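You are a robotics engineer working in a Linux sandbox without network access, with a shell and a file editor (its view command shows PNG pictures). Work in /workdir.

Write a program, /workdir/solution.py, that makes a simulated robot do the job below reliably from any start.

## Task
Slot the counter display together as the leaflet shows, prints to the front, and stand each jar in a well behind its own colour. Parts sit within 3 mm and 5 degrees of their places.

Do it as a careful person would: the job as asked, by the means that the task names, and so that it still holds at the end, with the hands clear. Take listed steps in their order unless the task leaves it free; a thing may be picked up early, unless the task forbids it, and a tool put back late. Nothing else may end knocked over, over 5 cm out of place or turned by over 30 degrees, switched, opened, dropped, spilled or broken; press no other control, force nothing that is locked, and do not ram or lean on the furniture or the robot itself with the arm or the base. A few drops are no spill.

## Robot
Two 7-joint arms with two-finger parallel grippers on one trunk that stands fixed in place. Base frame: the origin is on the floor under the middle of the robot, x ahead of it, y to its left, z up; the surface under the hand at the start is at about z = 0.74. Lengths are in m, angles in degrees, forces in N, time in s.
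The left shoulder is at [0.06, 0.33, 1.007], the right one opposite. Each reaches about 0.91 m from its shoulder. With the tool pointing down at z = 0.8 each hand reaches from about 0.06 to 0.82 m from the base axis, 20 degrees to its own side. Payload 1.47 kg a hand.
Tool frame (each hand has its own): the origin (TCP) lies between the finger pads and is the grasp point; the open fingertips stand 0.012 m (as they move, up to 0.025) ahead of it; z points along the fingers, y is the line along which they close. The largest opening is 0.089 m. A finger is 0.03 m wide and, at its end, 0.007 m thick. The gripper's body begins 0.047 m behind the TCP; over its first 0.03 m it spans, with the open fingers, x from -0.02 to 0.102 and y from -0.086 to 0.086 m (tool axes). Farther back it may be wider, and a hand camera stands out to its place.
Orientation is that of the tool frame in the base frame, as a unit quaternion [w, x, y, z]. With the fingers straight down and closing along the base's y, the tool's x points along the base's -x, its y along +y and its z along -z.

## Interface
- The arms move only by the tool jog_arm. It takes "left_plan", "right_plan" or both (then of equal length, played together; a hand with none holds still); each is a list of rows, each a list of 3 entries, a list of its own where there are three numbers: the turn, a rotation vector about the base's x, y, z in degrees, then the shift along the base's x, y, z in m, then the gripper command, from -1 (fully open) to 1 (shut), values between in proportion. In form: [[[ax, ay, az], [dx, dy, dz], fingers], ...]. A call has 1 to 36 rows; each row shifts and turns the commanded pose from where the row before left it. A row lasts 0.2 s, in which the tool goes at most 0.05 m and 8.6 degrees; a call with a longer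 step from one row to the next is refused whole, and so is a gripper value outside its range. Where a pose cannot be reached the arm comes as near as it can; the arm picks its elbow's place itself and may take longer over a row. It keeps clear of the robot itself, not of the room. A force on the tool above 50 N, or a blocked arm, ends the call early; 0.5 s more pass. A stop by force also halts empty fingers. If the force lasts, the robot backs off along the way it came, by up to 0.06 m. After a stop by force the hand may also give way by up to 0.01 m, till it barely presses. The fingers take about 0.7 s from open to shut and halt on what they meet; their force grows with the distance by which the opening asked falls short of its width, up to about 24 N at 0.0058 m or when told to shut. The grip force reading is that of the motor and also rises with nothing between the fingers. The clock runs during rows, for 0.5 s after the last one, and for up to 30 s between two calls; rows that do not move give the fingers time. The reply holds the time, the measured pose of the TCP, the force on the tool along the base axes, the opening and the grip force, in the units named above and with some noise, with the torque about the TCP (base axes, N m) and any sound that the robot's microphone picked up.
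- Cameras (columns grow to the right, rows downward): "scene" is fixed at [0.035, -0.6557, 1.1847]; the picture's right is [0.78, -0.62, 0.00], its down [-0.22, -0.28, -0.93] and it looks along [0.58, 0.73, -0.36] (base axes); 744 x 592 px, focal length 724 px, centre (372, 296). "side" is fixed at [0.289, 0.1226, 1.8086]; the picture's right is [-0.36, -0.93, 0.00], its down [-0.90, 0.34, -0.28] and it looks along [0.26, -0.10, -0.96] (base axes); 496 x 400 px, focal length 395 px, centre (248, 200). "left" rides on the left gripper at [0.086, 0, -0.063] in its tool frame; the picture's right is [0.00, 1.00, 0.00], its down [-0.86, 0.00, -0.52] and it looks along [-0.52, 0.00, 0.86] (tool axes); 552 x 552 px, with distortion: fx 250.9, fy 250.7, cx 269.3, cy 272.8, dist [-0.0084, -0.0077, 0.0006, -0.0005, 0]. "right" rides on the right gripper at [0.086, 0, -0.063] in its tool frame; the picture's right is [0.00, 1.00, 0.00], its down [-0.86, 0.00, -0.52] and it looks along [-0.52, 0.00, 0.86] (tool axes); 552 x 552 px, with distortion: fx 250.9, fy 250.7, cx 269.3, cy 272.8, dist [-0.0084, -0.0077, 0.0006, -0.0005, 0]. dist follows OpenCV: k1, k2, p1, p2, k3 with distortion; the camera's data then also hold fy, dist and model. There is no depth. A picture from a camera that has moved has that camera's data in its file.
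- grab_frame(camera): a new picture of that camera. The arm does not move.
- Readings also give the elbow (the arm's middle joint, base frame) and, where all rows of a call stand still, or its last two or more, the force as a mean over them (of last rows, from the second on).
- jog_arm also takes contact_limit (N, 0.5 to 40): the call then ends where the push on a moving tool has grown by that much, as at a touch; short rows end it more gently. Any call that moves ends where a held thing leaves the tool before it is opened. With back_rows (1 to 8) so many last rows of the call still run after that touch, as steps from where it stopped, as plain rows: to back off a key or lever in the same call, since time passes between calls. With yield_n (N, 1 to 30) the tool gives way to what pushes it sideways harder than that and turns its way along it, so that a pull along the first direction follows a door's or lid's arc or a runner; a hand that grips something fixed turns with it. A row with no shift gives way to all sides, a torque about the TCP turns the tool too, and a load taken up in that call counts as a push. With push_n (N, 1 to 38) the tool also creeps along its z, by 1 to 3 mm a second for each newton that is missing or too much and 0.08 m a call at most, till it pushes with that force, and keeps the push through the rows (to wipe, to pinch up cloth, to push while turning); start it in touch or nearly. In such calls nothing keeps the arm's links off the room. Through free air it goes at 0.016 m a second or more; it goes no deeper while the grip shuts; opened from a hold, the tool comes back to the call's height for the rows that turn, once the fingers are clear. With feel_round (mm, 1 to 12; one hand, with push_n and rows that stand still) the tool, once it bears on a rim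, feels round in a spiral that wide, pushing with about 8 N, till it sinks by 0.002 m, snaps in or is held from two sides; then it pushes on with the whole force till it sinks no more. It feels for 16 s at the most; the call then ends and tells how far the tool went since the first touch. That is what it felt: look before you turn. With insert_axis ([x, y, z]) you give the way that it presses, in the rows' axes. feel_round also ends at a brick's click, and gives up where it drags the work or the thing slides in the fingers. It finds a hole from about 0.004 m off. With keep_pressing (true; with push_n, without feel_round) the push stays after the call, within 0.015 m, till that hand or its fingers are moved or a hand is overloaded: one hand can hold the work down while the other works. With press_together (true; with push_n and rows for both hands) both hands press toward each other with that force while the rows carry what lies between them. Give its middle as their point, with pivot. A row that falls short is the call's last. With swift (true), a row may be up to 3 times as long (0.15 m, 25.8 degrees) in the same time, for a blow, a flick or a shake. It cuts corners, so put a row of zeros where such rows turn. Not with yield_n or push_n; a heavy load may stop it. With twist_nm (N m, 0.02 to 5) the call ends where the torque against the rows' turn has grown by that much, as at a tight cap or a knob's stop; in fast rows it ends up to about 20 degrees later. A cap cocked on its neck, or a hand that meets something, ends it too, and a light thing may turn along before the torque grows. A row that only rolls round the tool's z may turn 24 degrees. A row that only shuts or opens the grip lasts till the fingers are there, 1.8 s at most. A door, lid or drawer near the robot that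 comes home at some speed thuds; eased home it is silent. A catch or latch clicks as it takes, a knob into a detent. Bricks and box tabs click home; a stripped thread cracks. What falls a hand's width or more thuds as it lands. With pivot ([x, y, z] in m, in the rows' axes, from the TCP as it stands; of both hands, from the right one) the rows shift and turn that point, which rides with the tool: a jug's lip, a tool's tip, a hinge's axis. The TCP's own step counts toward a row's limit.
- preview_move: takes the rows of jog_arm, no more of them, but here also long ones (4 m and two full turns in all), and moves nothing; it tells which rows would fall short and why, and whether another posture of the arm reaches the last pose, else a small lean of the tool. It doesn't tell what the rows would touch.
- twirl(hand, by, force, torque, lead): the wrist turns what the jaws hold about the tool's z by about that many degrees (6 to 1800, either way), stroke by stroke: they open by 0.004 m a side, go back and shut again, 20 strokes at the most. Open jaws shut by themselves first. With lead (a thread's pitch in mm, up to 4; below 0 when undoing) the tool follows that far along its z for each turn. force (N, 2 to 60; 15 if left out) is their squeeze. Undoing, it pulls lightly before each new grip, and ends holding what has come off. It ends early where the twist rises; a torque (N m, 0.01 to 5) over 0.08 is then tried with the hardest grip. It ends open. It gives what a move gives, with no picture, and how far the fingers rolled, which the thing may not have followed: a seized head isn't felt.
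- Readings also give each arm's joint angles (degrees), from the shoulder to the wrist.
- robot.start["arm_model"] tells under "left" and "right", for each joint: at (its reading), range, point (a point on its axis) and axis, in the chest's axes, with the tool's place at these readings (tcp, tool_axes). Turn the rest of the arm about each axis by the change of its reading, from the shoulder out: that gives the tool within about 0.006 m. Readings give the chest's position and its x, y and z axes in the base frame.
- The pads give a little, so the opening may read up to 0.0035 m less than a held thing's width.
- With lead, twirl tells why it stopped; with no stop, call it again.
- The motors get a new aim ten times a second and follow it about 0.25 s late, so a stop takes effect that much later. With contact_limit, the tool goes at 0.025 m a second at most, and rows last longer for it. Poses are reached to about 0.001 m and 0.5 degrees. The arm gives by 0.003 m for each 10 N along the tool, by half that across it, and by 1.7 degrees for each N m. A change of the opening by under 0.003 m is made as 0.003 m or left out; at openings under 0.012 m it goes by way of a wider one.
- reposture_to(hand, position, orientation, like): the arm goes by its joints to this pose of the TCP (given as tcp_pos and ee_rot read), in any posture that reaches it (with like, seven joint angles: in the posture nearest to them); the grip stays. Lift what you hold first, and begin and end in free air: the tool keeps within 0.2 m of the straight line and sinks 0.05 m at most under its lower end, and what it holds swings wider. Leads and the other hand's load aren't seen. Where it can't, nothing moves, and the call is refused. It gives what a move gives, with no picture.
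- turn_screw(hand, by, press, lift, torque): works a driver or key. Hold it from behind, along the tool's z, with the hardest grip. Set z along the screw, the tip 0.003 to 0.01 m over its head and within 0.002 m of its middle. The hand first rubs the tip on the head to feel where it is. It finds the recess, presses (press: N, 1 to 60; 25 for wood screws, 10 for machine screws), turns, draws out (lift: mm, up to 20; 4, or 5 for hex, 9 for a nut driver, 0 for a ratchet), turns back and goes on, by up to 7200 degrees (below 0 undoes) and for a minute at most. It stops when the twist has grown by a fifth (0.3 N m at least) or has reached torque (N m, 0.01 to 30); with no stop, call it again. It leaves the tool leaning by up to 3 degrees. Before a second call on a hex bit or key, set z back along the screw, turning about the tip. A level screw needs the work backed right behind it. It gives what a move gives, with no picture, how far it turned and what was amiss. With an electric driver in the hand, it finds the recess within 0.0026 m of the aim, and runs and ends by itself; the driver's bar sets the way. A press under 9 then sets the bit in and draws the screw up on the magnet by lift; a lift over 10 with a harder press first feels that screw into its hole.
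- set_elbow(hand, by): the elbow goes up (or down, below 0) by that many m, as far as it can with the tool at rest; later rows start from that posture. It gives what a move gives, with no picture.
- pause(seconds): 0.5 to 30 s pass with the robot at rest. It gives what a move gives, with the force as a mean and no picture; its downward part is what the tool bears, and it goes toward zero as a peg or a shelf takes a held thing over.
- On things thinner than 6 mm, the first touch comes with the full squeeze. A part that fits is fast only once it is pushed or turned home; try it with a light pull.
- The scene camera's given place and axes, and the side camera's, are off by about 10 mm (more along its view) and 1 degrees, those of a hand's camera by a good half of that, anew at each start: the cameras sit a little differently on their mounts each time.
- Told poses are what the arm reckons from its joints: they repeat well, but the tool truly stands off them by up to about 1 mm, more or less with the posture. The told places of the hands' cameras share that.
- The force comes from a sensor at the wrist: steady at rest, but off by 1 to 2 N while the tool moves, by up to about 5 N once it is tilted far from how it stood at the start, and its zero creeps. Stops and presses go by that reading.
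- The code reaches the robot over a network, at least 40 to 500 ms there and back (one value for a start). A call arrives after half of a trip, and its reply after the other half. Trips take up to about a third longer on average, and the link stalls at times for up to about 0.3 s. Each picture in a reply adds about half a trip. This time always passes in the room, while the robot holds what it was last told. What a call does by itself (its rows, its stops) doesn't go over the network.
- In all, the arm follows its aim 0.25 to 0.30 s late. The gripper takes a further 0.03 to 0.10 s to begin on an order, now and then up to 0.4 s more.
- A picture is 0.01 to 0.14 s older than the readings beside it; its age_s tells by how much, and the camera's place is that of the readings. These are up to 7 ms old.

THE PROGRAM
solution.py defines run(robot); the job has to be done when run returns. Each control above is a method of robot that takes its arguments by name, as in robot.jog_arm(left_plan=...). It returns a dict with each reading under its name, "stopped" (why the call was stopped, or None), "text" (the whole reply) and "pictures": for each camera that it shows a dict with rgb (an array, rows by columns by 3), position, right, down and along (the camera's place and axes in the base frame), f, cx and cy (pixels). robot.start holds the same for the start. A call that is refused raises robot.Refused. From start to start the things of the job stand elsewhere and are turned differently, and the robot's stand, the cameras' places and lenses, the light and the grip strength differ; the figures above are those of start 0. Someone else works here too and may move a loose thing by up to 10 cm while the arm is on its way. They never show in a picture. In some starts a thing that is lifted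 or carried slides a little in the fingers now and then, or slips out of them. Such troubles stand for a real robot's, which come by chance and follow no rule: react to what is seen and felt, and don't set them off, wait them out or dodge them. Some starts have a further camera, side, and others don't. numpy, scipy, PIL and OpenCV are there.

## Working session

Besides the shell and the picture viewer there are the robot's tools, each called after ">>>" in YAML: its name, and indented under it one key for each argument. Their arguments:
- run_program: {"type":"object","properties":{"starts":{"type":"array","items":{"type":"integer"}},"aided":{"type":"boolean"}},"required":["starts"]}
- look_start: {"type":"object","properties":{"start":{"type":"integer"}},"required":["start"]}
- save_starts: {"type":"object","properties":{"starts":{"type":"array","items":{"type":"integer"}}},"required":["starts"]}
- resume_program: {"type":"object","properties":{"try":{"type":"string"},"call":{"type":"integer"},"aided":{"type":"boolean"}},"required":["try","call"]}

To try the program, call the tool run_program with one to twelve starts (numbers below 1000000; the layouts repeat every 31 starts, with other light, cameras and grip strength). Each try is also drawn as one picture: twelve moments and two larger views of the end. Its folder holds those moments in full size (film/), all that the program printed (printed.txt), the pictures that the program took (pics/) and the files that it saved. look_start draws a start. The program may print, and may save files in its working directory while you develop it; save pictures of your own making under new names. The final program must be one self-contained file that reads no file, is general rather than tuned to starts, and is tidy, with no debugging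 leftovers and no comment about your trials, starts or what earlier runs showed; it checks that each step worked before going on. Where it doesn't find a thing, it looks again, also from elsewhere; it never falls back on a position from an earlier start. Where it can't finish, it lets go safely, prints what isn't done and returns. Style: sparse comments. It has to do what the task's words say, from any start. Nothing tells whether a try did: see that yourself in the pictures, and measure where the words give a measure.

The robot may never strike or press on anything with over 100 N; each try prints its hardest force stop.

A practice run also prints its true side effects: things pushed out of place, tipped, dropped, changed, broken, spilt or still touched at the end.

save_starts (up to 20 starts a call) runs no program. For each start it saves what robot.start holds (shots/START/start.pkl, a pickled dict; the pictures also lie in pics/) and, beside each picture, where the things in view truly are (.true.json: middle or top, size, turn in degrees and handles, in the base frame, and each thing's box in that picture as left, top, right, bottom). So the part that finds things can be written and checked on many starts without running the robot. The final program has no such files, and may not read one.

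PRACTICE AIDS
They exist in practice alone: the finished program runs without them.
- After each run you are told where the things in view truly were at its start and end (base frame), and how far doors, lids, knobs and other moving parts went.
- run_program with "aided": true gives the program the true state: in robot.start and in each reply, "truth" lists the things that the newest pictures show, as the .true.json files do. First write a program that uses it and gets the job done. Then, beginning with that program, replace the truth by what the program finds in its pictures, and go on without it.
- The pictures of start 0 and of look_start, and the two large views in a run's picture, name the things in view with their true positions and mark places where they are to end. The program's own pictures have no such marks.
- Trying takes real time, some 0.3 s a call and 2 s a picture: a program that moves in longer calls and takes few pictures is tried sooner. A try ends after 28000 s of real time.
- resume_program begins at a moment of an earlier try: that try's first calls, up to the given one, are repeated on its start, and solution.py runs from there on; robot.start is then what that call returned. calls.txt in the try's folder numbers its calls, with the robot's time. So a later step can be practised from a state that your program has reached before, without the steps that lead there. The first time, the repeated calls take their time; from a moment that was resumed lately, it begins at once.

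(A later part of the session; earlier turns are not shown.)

```bash
cd /workdir && cat src/a_shapes.py src/d_grasps.py
```

```text
"""Slots the counter display together and stocks it. Lengths are in mm, angles in degrees."""
import collections
import contextlib
import functools
import itertools
from collections import namedtuple

import cv2
import numpy as np
from scipy import ndimage
from scipy.spatial.transform import Rotation

X, Y, Z = np.eye(3)
DARK, PRINT, WHITE = range(3)
HUES = {"pine": 138, "lemon": 50, "rose": 330, "lake": 222}
CROSS_BOARDS = ("back", "header", "riser", "front")
TABLE = 740.0
BASE_THICK, GROOVE_DEPTH, SPAN = 20.0, 14.0, 110.0
DECK_THICK, WELL_DEPTH, WELLS = 15.0, 11.0, (78.0, 26.0, -26.0, -78.0)
JAR_RADIUS, JAR_HEIGHT, JAR_BAND, JAR_CAP = 18.0, 57.0, (11.5, 19.7), 44.3


class Trouble(Exception):
    """A step did not work out."""


def pose(p=(0, 0, 0), turn=(0, 0, 0)):
    T = np.eye(4)
    T[:3, :3] = cv2.Rodrigues(np.radians(np.array(turn, float)))[0]
    T[:3, 3] = p
    return T


def inv(T):
    return np.linalg.inv(T)


def apply(T, points):
    return np.asarray(points, float) @ T[:3, :3].T + T[:3, 3]


def shifted(T, d):
    return pose(d) @ T


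def turn_of(R):
    return Rotation.from_matrix(R[:3, :3]).as_rotvec(degrees=True)


def offset(A, B):
    """Shift and turn, in A's axes, that lead from A to B."""
    D = inv(A) @ B
    return np.r_[D[:3, 3], turn_of(D)]


def unit(v):
    return v / np.maximum(np.linalg.norm(v, axis=-1, keepdims=True), 1e-9)


def facing(p, z, y):
    """The frame at p with this z, and its y as near to the given one as can be."""
    T = pose(p)
    T[:3, 2] = unit(np.array(z, float))
    T[:3, 0] = unit(np.cross(y, T[:3, 2]))
    T[:3, 1] = np.cross(T[:3, 2], T[:3, 0])
    return T


def gap(A, B):
    """Distance and angle between two poses."""
    d = offset(A, B)
    return np.linalg.norm(d[:3]), np.linalg.norm(d[3:])


def box(x, y, z, frame=np.eye(4)):
    lo, hi = np.sort([x, y, z], axis=1).T
    return frame @ pose((lo + hi) / 2), (hi - lo) / 2


def mirrored(half):
    return half + [(-u, v) for u, v in half[::-1]]


def rectangle(u, v, du, dv):
    return [(u - du, v - dv), (u + du, v - dv), (u + du, v + dv), (u - du, v + dv)]


def circle(u, v, r, n=28):
    return [(u + r * np.cos(a), v + r * np.sin(a)) for a in np.arange(n) * 2 * np.pi / n]


def skin(boxes, step):
    """Points on the surfaces of boxes."""
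    points = []
    for T, half in boxes:
        axes = [np.linspace(-h, h, int(np.ceil(2 * h / step)) + 1) for h in half]
        grid = np.stack(np.meshgrid(*axes), -1).reshape(-1, 3)
        points.append(apply(T, grid[(np.abs(grid) >= half - 1e-6).any(1)]))
    return np.vstack(points)


class Shape:
    """Edges to look for, each between two faces, and boxes that fill the solid."""

    def __init__(self, boxes):
        self.boxes = boxes
        self.points = skin(boxes, 9)
        self.middle = np.average([T[:3, 3] for T, _ in boxes], 0, [half.prod() for _, half in boxes])
        self.rows, self.long_edges = np.zeros((0, 22)), []

    def edge(self, a, b, face_a, face_b):
        """A face is (normal, direction into it, tone, width)."""
        length = np.linalg.norm(b - a)
        n = max(2, int(length / 4))
        faces = np.hstack([*face_a, *face_b])
        rows = [np.r_[a + (b - a) * (k + 0.7) / (n + 0.4), (b - a) / length, faces] for k in range(n)]
        self.rows = np.vstack([self.rows, rows])
        if length > 120:
            self.long_edges.append(facing((a + b) / 2, b - a, face_a[0]))

    def prism(self, outline, u, v, depth, tones, wall=WHITE, flat=False):
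        """The outline runs anticlockwise round the solid in (u, v) and is drawn out along u x v."""
        w = np.cross(u, v)
        corners = [a * u + b * v for a, b in outline]
        thick = depth[1] - depth[0]
        sides = []
        for a, b in zip(corners, corners[1:] + corners[:1]):
            along, length = unit(b - a), np.linalg.norm(b - a)
            normal = np.cross(along, w)
            sides.append((a, along, normal, length))
            for d, sign, cap in zip(depth, (-1, 1), tones):
                if cap is None or length < 4.5 and len(corners) < 28:
                    continue
                other = (sign * w, normal, wall, 10) if flat else (normal, -sign * w, wall, thick)
                self.edge(a + d * w, b + d * w, (sign * w, -normal, cap, 10), other)
        for (_, t0, n0, l0), (a, t1, n1, l1) in zip(sides[-1:] + sides, sides):
            if not flat and None not in tones and t0 @ t1 < 0.9:
                self.edge(a + depth[0] * w, a + depth[1] * w, (n0, -t0, wall, l0), (n1, t1, wall, l1))
        return self


def base_shape():
    shape = Shape([box((-93.3, 96.7), (-130, 130), (-BASE_THICK, 0))])
    shape.prism(rectangle(1.7, 0, 95, 130), X, Y, (-BASE_THICK, 0), (None, PRINT), DARK)
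    for y in (SPAN, -SPAN):
        shape.prism(rectangle(0, y, 86.1, 4)[::-1], X, Y, (-GROOVE_DEPTH, 0), (None, PRINT), DARK)
    shape.prism([(-47.1, -11), (-47.1, 11), (-61.8, 0)], X, Y, (0, 0), (None, WHITE), PRINT, flat=True)
    return shape


def side_shape():
    outline = [(-84, 0), (84, 0), (84, 134), (73.5, 134), (71, 131.5), (71, 54), (65, 54), (65, 86.5),
               (62.5, 89), (47, 89), (47, 99), (44, 102), (26, 102), (23, 99), (23, 89), (7.5, 89),
               (5, 86.5), (5, 54), (-1, 54), (-1, 86.5), (-3.5, 89), (-11, 89), (-11, 44), (-26.5, 44),
               (-26.5, 54), (-29.5, 57), (-47.5, 57), (-50.5, 54), (-50.5, 44), (-65, 44), (-67.5, 41.5),
               (-67.5, 28.5), (-73.5, 28.5), (-73.5, 41.5), (-76, 44), (-84, 44)]
    columns = [(-84, 84, 28.5), (-84, -73.5, 44), (-67.5, 84, 44), (-50.5, -26.5, 57), (-11, 84, 54),
               (-11, -1, 89), (5, 65, 89), (23, 47, 102), (71, 84, 134)]
    shape = Shape([box((a, b), (-2.5, 2.5), (0, top)) for a, b, top in columns])
    return shape.prism(outline, X, Z, (-2.5, 2.5), (PRINT, PRINT))


def cross_shape(height, slot, face=PRINT, ear=0):
    half = [(104.5, 0), (107, 2.5), (107, slot), (113, slot), (113, 2.5), (115.5, 0), (125, 0), (125, height + ear)]
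    spans = [(-107, 107, 0, height), (-125, 125, slot, height), (113, 125, 0, height), (-125, -113, 0, height)]
    if ear:
        half += [(105, height + ear), (101, height + ear - 4), (101, height)]
        spans += [(101, 125, height, height + ear), (-125, -101, height, height + ear)]
    shape = Shape([box((-2.5, 2.5), (a, b), (lo, hi)) for a, b, lo, hi in spans])
    shape.prism(mirrored(half), Y, Z, (-2.5, 2.5), (face, WHITE))
    if face == WHITE:
        for y in WELLS:
            shape.prism(rectangle(y, 21.5, 23, 13.5)[::-1], Y, Z, (-2.5, -2.5), (WHITE, None), PRINT, flat=True)
    return shape


def arch(y):
    return 91 - 20 * (y / 100) ** 2


def header_shape():
    boxes = [box((-2.5, 2.5), (y - 10, y + 10), (16, arch(abs(y) + 2) - 0.5)) for y in range(-90, 91, 20)]
    boxes += [box((x, 2 * x), (y - 9, y + 9), (0, 26)) for x in (-3, 3) for y in (-61, 61)]
    outline = [(-100, 16), (100, 16)] + [(y, arch(y)) for y in range(100, -101, -20)]
    shape = Shape(boxes).prism(outline, Y, Z, (-2.5, 2.5), (PRINT, WHITE))
    for y in (-61, 61):
        shape.prism(rectangle(y, 13, 9, 13), Y, Z, (-6, -6), (WHITE, None), PRINT, flat=True)
    return shape


def deck_shape():
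    shape = Shape([box((-27, 27), (-125, 125), (0, DECK_THICK))])
    shape.prism(rectangle(0, 0, 27, 125), X, Y, (0, DECK_THICK), (WHITE, WHITE))
    for y in (SPAN, -SPAN):
        shape.prism(rectangle(0, y, 12.8, 3.3)[::-1], X, Y, (0, DECK_THICK), (WHITE, WHITE), DARK, flat=True)
    for y in WELLS:
        shape.prism(circle(0, y, 19.7, 14)[::-1], X, Y, (0, DECK_THICK), (None, WHITE), DARK, flat=True)
    return shape


def jar_shape():
    c, s = JAR_RADIUS * np.cos(np.pi / 8), JAR_RADIUS * np.sin(np.pi / 8)
    return Shape([box((-c, c), (-s, s), (0, JAR_HEIGHT), pose(turn=(0, 0, a))) for a in (0, 45, 90, 135)])


def finger_reach(opening):
    """How far the fingertips stand ahead of the TCP."""
    return 24.7 - 13 * (max(0.0, opening - 30) / 59) ** 2


def gripper_boxes(opening):
    """The hand in its tool frame; the camera comes last."""
    tip, gap = finger_reach(opening), opening / 2
    knuckle = np.array([np.interp(opening, (0, 44, 89), v) for v in ((54, 73, 87), (-36, -47, -66))])
    boxes = [box((-23, 23), (-55, 55), (-43, -70)), box((-32, 32), (-54, 54), (-70, -110)),
             box((-38, 38), (-50, 50), (-110, -175)), box((-42, 42), (-42, 42), (-175, -280)),
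             box((-61, -32), (-22, 22), (-80, -118))]
    for s in (1, -1):
        boxes += [box((-16, 16), (s * gap, s * (gap + 7)), (tip, tip - 12)),
                  box((-16, 16), (s * gap, s * (gap + 14)), (tip - 12, tip - 40)),
                  box((-15, 15), (s * (gap + 1), s * (gap + 18)), (tip - 40, -45))]
        joint = np.array([gap + 17, tip - 38])
        d = knuckle - joint
        frame = pose((0, s * joint[0], joint[1]), (np.degrees(np.arctan2(d[1], s * d[0])), 0, 0))
        boxes += [box((-8, 8), (0, np.linalg.norm(d)), (0, -12 * s), frame),
                  box((-8, 8), (s * 40, s * knuckle[0]), (knuckle[1], knuckle[1] - 10))]
    return boxes + [box((-14, 14), (-14, 14), (2, -26), pose((86, 0, -63), (0, -31, 0)))]


SHAPES = {"base": base_shape(), "side": side_shape(), "deck": deck_shape(), "header": header_shape(),
          "back": cross_shape(153.5, 40, ear=11.5), "riser": cross_shape(89, 40),
          "front": cross_shape(44, 14.5, WHITE), "jar": jar_shape()}


class Thing:
    def __init__(self, kind, T, colour=None):
        self.kind, self.T, self.colour = kind, T, colour
        self.shape = SHAPES[kind]
        self.places, self.placed = [], None  # where it has rested; the step that it has done

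    def boxes(self):
        return [(self.T @ T, half) for T, half in self.shape.boxes]

    def upright(self):
        return self.T[2, 2] > np.cos(np.radians(6))


# closing, width: the thing's axis that the fingers shut along, and its size there; spans: other sizes to pinch;
# mouth, hover: heights over the seat; pivot: height in the thing about which it may lean as it goes in
Handling = namedtuple("Handling", "closing width spans depths mouth hover pivot")
HANDLING = {"side": Handling(Y, 5, (13, 44, 57), (14, 22, 30), 14, 24, None),
            "deck": Handling(X, 54, (15,), (8, 10.5), 13, 22, 8),
            "back": Handling(X, 5, (24,), (14, 22, 30), 40, 100, 48),
            "riser": Handling(X, 5, (), (10, 14, 18), 40, 100, None),
            "front": Handling(X, 5, (44,), (7, 8.5), 15.5, 54, None),
            "header": Handling(X, 5, (75,), (14, 22, 30), 16, 36, 10),
            "jar": Handling(Y, 36, (), (12, 16, 22), 11, 28, None)}
# tool: its pose on the thing; out: the way off the thing; depth: how far it is along that way
Grip = namedtuple("Grip", "cost tool width out depth hook", defaults=[None])
# stance: how the tool comes down; scoop, swing: its shifts to get under the edge and, once shut, to raise it
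Hook = namedtuple("Hook", "stance opening scoop swing")
Site = namedtuple("Site", "cost stance opening rise joints")
# One hand's share of a move. Where the other hand takes over, put is the thing's pose at the meeting.
Leg = namedtuple("Leg", "cost hand thing grip take put")
APPROACH, LIFT, SAG = 22, 32, 9
DETOUR, HAND_OVER = 14, 7  # the costs of a carry that takes a change of posture, and of a change of hands


def openings(width):
    return [min(88, round(width) + more) for more in ((8, 17, 31) if width < 10 else (6, 12, 22))]


@functools.lru_cache(None)
def grips(kind):
    """Grips from above, by which a thing can be fitted, the surest first."""
    shape, how = SHAPES[kind], HANDLING[kind]
    along = X + Y - how.closing
    places = shape.points @ along
    reach = finger_reach(how.width)
    pad = np.stack(np.meshgrid(np.arange(-14, 15, 2), 0, reach - np.arange(1, 34, 2)), -1).reshape(-1, 3)
    stations = {"jar": [0], "side": [-8, 15, 25, 35, 45]}.get(kind, np.arange(-84, 85, 21))
    tilts = {"jar": range(0, 76, 15), "side": np.arange(0, 61, 7.5)}.get(kind, range(-75, 76, 15))
    found = []
    for s, depth, tilt, flip in itertools.product(stations, how.depths, tilts, (1, -1)):
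        z = np.sin(np.radians(tilt)) * along - np.cos(np.radians(tilt)) * Z
        top = shape.points[np.abs(places - s) < 6, 2].max()
        tip = (s + 8 * (kind == "jar") * z @ along) * along + (top - depth) * Z
        tool = facing(tip - reach * z, z, flip * how.closing)
        P = apply(tool, pad)
        area = 4 * np.any([(np.abs(apply(inv(T), P)) <= half).all(1) for T, half in shape.boxes], 0).sum()
        if area > 150:
            blind = kind == "jar" and tool[0, 0] > 0
            cost = 500 / area + abs(s - shape.middle @ along) / 60 + (tilt / 50) ** 2 + 1.5 * blind
            found.append(Grip(cost, tool, how.width, -z if kind == "jar" else Z, depth + 16 * abs(z @ along)))
    for y, tilt, flip in itertools.product((113, -113), (15, 25, 35), (1, -1)) if kind == "back" else ():
        z = pose(turn=-tilt * Y)[:3, :3] @ -Z  # by an ear, which reaches further
        tip = np.array([0, y, 154.7 - 2.5 * z[0] / z[2]])
        found.append(Grip(10 + tilt / 20, facing(tip - finger_reach(24) * z, z, flip * Y), 24, Z, 10 + 16 * z[0]))
    return sorted(found, key=lambda grip: grip.cost)


@functools.lru_cache(None)
def holds(kind):
    """Grips from every side and along every axis, for a thing that has fallen, the surest first."""
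    shape, how, found = SHAPES[kind], HANDLING[kind], []
    points = skin(shape.boxes, 2.5)
    turns = [(Y, a) for a in range(0, 181, 15)] if kind == "jar" else itertools.product(np.eye(3), range(0, 360, 15))
    for closing, angle in turns:
        z = pose(turn=angle * closing)[:3, :3] @ np.roll(closing, 1)
        frame = facing(shape.middle, z, closing)
        P = apply(inv(frame), points)
        for s in range(-112, 113, 8 if kind in ("jar", "side") else 16):
            lane = P[np.abs(P[:, 0] - s) < 16]
            for depth in (3.6, 7, 11, 18, 26, 33)[kind == "deck":] if len(lane) else ():
                tip = lane[:, 2].min() + depth
                part = lane[lane[:, 2] < tip]
                low, high = part[:, 1].min(), part[:, 1].max()
                width = next((w for w in (how.width, *how.spans) if -2.8 < high - low - w < 1), None)
                small, large = sorted((part[np.abs(part[:, 1] - y) < 0.6][:, ::2] for y in (low, high)), key=len)
                contact, spread = small.mean(0), np.linalg.norm(small.std(0)) + np.linalg.norm(large.std(0))
                bite, opposed = tip - contact[1], np.linalg.norm(large - contact, axis=1).min() < 3
                deep, aside = bite > (6 if kind == "jar" else 3.5 if width == 5 else 1.5), abs(contact[0] - s)
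                if width and opposed and deep and spread > 6 and aside <= (10 if kind == "jar" else 13):
                    cost = (8 + np.linalg.norm(contact) / 5) / spread + 3 / bite + aside / 20
                    tool = frame @ pose((s, (low + high) / 2, tip - finger_reach(width)))
                    found += [Grip(cost, tool @ pose(turn=flip * Z), width, -z, depth) for flip in (0, 180)]
    return sorted(found, key=lambda grip: grip.cost)


@functools.lru_cache(None)
def hooks(kind):
    """Grips for a board that lies too low for the hand: one finger is slanted under an edge and tips it up."""
    found, opening, reach = [], 26, finger_reach(5)
    square = [grip for grip in holds(kind) if (grip.width, grip.depth) == (5, 11) and np.abs(grip.out).max() > 0.99]
    for grip, bite, slant, under in itertools.product(square, (10, 7.5, 5), (22, 38, 48), (1, -1)):
        tool = grip.tool @ pose((bite - grip.depth) * Z)
        edge = np.array([0, 2.5 * under, reach - bite])
        far = np.array([0, edge[1], apply(inv(tool), SHAPES[kind].points)[:, 2].max()])
        scoop = -grip.out * 3.8 / np.sin(np.radians(slant))
        slanted = tool @ pose(edge, -under * slant * X) @ pose((0, -under * (opening / 2 + 0.8), -edge[2]))
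        swing = [apply(tool @ pose(far, -under * slant * k / 4 * X), edge - far) - apply(tool, edge) for k in range(1, 5)]
        hook = Hook(shifted(slanted, -scoop) @ inv(tool), opening, scoop, np.array(swing))
        found.append(Grip(2 * grip.cost + 40 / bite, tool, 5, grip.out, bite, hook))
    return sorted(found, key=lambda grip: grip.cost)


def swung(T, grip):
    """The tool's poses as it hooks a thing that lies at T."""
    hook = grip.hook
    return [T @ shifted(hook.stance @ grip.tool, hook.scoop + d) for d in (0, *hook.swing)]


def squared(grip, grasp):
    """The nearest way for a thing to lie flat between the pads."""
    tool = inv(grip.tool) @ inv(grasp)
    return inv(grip.tool @ facing(tool[:3, 3] * (1, 0, 1), tool[:3, 2] * (1, 0, 1), Y))


def stances(kind, taking):
    """Ways a thing may stand for the hand, as (cost, its pose in its own frame, least rise)."""
    how = HANDLING[kind]
    if kind == "jar":
        yaws = range(-105, 106, 15) if taking else range(-24, 25, 8)
        return [(abs(a) / 90, pose(turn=(0, 0, a)), 0) for a in yaws]
    found = [(0, np.eye(4), 0)]
    if kind == "deck":
        found.append((0, pose(turn=(0, 0, 180)), 0))
    for lean in (2, 3.5, 5.5, 7) if how.pivot else ():
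        pivot = pose((0, 0, 4 if taking else how.pivot))
        rise = 0 if taking else max(0, how.mouth - 4 - 1 / np.tan(np.radians(lean)))
        found.append((1.5 * lean, pivot @ pose(turn=(0, -lean, 0)) @ inv(pivot), rise))
    return found


def backed_off(T, grip, distance):
    """The tool at a distance from its grip on a thing that stands at T."""
    return T @ shifted(grip.tool, distance * grip.out)


def reach_cost(arm, *poses):
    spare, across = min(arm.spare(T) for T in poses), -poses[0][1, 3] * np.sign(arm.shoulder[1])
    return np.inf if spare < 2 or poses[0][2, 2] > -0.1 else max(0, 35 - spare) ** 2 / 400 + max(0, across - 130) / 40


def take_site(arm, room, thing, grip, budget):
    """The cheapest way to get this grip on the thing; None if over the budget."""
    best, itself, options = None, Room([thing]), []
    for cost, stance, _ in [(0, grip.hook.stance, 0)] if grip.hook else stances(thing.kind, True):
        way = [backed_off(thing.T @ stance, grip, d) for d in (0, 14, 32, grip.depth + APPROACH)]
        way += swung(thing.T, grip) if grip.hook else way[:1]
        options.append((cost + reach_cost(arm, way[0], way[3], shifted(way[-1], LIFT * Z)), stance, way))
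    for cost, stance, way in sorted(options, key=lambda option: option[0]):
        if cost >= budget:
            break
        shut, q = room.clearance(apply(way[0], gripper_points(round(grip.width)))), None
        widths = [grip.hook.opening] if grip.hook else openings(grip.width)[::-1]
        for opening in widths if shut >= 1 else ():
            own = itself.clearance(apply(way[0], gripper_points(opening)))
            total = cost + 6 / max(own, 0.1)
            if own < 1.5 or total + 5 / shut >= budget:
                continue
            clear = min(shut, *(room.clearance(apply(T, gripper_points(opening))) for T in way))
            total += 5 / max(clear, 0.01)
            if clear >= 1 and total < budget:
                q = arm.solve(way[0]) if q is None else q
                if arm.margin(q) < 8 or room.clearance(arm.link_points(q)) < 10:
                    break
                total += max(0, 25 - arm.margin(q)) / 10
                if total < budget:
                    best, budget = Site(total, stance, opening, 0, arm.solve(way[-1], q)), total
    return best


def put_site(arm, room, thing, seat, grip, budget, like=None):
    """The cheapest way to leave the thing in its seat, turned much like a given stance; None if over the budget."""
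    how, best, options = HANDLING[thing.kind], None, []
    opening = openings(grip.width)[0]
    for cost, stance, rise in stances(thing.kind, False):
        ends = [shifted(seat @ stance @ grip.tool, h * Z) for h in (rise, how.hover)]
        if like is None or gap(stance, like)[1] < 20:
            options.append((cost + reach_cost(arm, *ends), stance, rise))
    for cost, stance, rise in sorted(options, key=lambda option: option[0]):
        tool, q = seat @ stance @ grip.tool, None
        points = apply(tool, gripper_points(opening))
        if cost >= budget or Room([Thing(thing.kind, seat @ stance)]).clearance(points) < 1.5:
            break
        while rise <= how.mouth - 4 and cost + rise / 6 < budget:
            clear = room.clearance(points + rise * Z)
            if clear >= 1.5 and cost + rise / 6 + 7 / clear < budget:
                q = arm.solve(shifted(tool, rise * Z)) if q is None else q
                if arm.margin(q) < 8 or room.clearance(arm.link_points(q)) < 10:
                    break
                clear = min(clear, *(room.clearance(points + (rise + h) * Z) for h in (14, 32)))
                total = cost + rise / 6 + 7 / max(clear, 0.1) + max(0, 25 - arm.margin(q)) / 10
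                if clear >= 1.5 and total < budget:
                    best, budget = Site(total, stance, opening, rise, q), total
            rise += max(1.5, 2 - clear)
    return best


def lift_height(arm, room, points, T):
    """How far the tool has to rise from T for its load to hang free."""
    heights = (h for h in range(LIFT, 140, 15) if arm.spare(shifted(T, h * Z)) > 4)
    return next((h for h in heights if room.clearance(apply(T, points) + h * Z) > 6), LIFT)


def carry_cost(arm, room, thing, grip, joints, goal):
    """The cost of carrying the thing from a posture to a pose of the tool."""
    start = arm.frames(joints)[0]
    points = laden_points(grip.width, thing, inv(grip.tool), SAG * start[2, :3])
    start = shifted(start, lift_height(arm, room, points, start) * Z)
    way = clear_way(arm, room, points, start, joints, goal)
    if way is None:
        return DETOUR
    return gap(start, goal)[1] / 120 + (max(T[2, 3] for T in way) - goal[2, 3]) / 100


def over_seat(leg, seat):
    return shifted(seat @ leg.put.stance @ leg.grip.tool, HANDLING[leg.thing.kind].hover * Z)


def doubted(grip, hand, failed):
    alike = [gap(leg.grip.tool, grip.tool)[1] < 20 for leg in failed if leg.hand is hand]
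    return grip._replace(cost=grip.cost + len(alike) + 3 * sum(alike))


def direct_plan(hands, choices, seat, failed):
    """Which hand takes which thing to the seat, and how. choices pairs each thing with the room round it."""
    best, budget, patience = [], 40, np.inf
    for grip, hand in itertools.product(grips(choices[0][0].kind), hands):
        grip, (thing, room) = doubted(grip, hand, failed), choices[0]
        put = put_site(hand.arm, room, thing, seat, grip, budget - grip.cost - 0.6)
        for thing, room in choices if put else ():
            take = take_site(hand.arm, room, thing, grip, budget - grip.cost - put.cost)
            if take:
                leg = Leg(grip.cost + put.cost + take.cost, hand, thing, grip, take, put)
                cost = leg.cost + carry_cost(hand.arm, room, thing, grip, take.joints, over_seat(leg, seat))
                if cost < budget:
                    best, budget, patience = [leg._replace(cost=cost)], cost, 40 * cost
        patience -= 1
        if patience < 0:
            break
    return best


def effort(legs):
    return sum(leg.cost for leg in legs) + HAND_OVER * (len(legs) - 1)


def second_grip(thing, first, second):
    """How a grip can be had while the other hand still has its own, or None."""
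    itself = Room([Thing(thing.kind, np.eye(4))])
    holder = Room(boxes=[(first.tool @ T, half) for w in (first.width, openings(first.width)[1])
                         for T, half in gripper_boxes(w)])
    for cost, stance, _ in sorted(stances(thing.kind, True), key=lambda option: option[0]):
        angle = np.degrees(np.arccos(np.clip(first.tool[:3, 2] @ (stance @ second.tool)[:3, 2], -1, 1)))
        for opening in openings(second.width)[:0:-1] if angle > 55 and cost < 2 else ():
            way = [apply(backed_off(stance, second, d), gripper_points(opening)) for d in (0, 15, 35, 65)]
            if itself.clearance(way[0]) > 3 and all(holder.clearance(points) > 9 for points in way):
                return Site(cost, stance, opening, 0, None)
    return None


def entries(taker, T):
    """Poses from which a hand may go for a thing that the other one holds at T."""
    return [backed_off(T @ taker.take.stance, taker.grip, taker.grip.depth + APPROACH + more) for more in (30, 55, 85)]


def can_come(taker, T, room):
    arm, points = taker.hand.arm, gripper_points(13)
    for entry in entries(taker, T):
        q = arm.solve(entry)
        if arm.margin(q) > 8 and room.clearance(apply(entry, points)) > 8:
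            if clear_way(arm, room, points, *taker.hand.ready(q[6]), entry):
                return True
    return False


def meeting(room, giver, taker, joints, goal, base):
    """A pose of the thing at which both hands can hold it, and the taker's posture there; or None."""
    tools = [giver.grip.tool, taker.take.stance @ taker.grip.tool]
    middle = (tools[0] + tools[1])[:3, 3] / 2
    wrists = [apply(tool, (0, 0, -250)) - middle for tool in tools]
    frame = facing(middle, giver.hand.side * (wrists[0] - wrists[1]), wrists[0] + wrists[1] + 0.1 * X + 0.2 * Z)
    points = np.vstack([giver.thing.shape.points, *(apply(tool, gripper_points(44)[::3]) for tool in tools)])
    thing, arms = giver.thing, (giver.hand.arm, taker.hand.arm)
    turns = sorted(itertools.product((0, 20, -20), (-20, 0, -45, 20, -75, 90, 180, -125), (0, 25, -25)),
                   key=lambda turn: np.abs(np.add(turn, (0, 20, 0))).sum())
    places = [(base[0] + dx, y, z) for z in (840, 890, 940, 1000) for dx in (-70, -130) for y in (0, -90, 90, -170, 170)]
    for turn in turns[:40]:
        poses = (pose(place, turn) @ facing((0, 0, 0), Y, Z) @ inv(frame) for place in places)
        poses = (T for T in poses if all(arm.spare(T @ tool) > 30 for arm, tool in zip(arms, tools)))
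        for T in itertools.islice((T for T in poses if room.clearance(apply(T, points), 30) > 28), 2):
            mine, theirs = (arm.solve(T @ tool) for arm, tool in zip(arms, tools))
            if min(arms[0].margin(mine), arms[1].margin(theirs)) < 14:
                continue
            links = arms[0].link_points(mine), arms[1].link_points(theirs)
            clear = room.clearance(np.vstack(links)), Room(boxes=arms[0].link_boxes(mine)).clearance(links[1])
            if (min(clear) > 20 and carry_cost(arms[0], room, thing, giver.grip, joints, T @ tools[0]) < DETOUR
                    and (goal is None or carry_cost(arms[1], room, thing, taker.grip, theirs, goal) < DETOUR)
                    and can_come(taker, T, room.plus([Thing(thing.kind, T)], arms[0].bulk(mine, giver.grip.width)))):
                return T, theirs
    return None


def relay_plan(hands, thing, room, seat, failed, base):
    """A way to the seat that passes the thing from hand to hand, once or twice."""
    takes, puts = [], []
    for hand in hands:
        mine, budget = [], 30
        for grip in (doubted(grip, hand, failed) for grip in holds(thing.kind) + hooks(thing.kind)):
            site = grip.cost < budget and take_site(hand.arm, room, thing, grip, budget - grip.cost)
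            if site:
                mine.append(Leg(grip.cost + site.cost, hand, thing, grip, site, None))
                budget = min(budget, mine[-1].cost + 2.5)
        takes += sorted(mine, key=lambda leg: leg.cost)[:12]
        for grip in grips(thing.kind):
            site = put_site(hand.arm, room, thing, seat, grip, 20)
            puts += [Leg(grip.cost + site.cost, hand, thing, grip, None, site)] if site else []
    puts = sorted(puts, key=lambda leg: leg.cost)[:60]
    spares = holds(thing.kind)[:400:3]
    chains = [(a, b) for a in takes for b in puts if a.hand is not b.hand]
    chains += [(a, Leg(3 + grip.cost, a.hand.other, thing, grip, None, None), b)
               for a in takes for b in puts[::2] if a.hand is b.hand for grip in spares]
    known, tries = {}, 30
    for chain in sorted(chains, key=lambda chain: sum(leg.cost for leg in chain)):
        legs = [chain[0]]
        for giver, taker in zip(chain, chain[1:]):
            key = giver.grip.tool.tobytes(), taker.grip.tool.tobytes(), giver.hand
            if key not in known:
                known[key] = second_grip(thing, giver.grip, taker.grip)
            if known[key] is None:
                break
            legs.append(taker._replace(take=known[key]))
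        else:
            joints, tries = legs[0].take.joints, tries - 1
            for k, (giver, taker) in enumerate(zip(chain, chain[1:])):
                found = meeting(room, legs[k], legs[k + 1], joints, taker.put and over_seat(taker, seat), base)
                if found is None:
                    known[giver.grip.tool.tobytes(), taker.grip.tool.tobytes(), giver.hand] = None
                    break
                legs[k], joints = legs[k]._replace(put=found[0]), found[1]
            else:
                return legs
            if not tries:
                break
    return []


def gaze(target, azimuth, elevation, distance, spin):
    """The tool pose whose camera sees the target clear of the fingers."""
    out = pose(turn=(0, 0, azimuth))[:3, :3] @ pose(turn=(0, -elevation, 0))[:3, 0]
    sight = facing(target + distance * out, -out, np.cross(out, Z)) @ pose(turn=(0, 0, spin))
    return sight @ inv(pose(NOMINAL_MOUNT[:3, 3], (0, -17, 0)))
```

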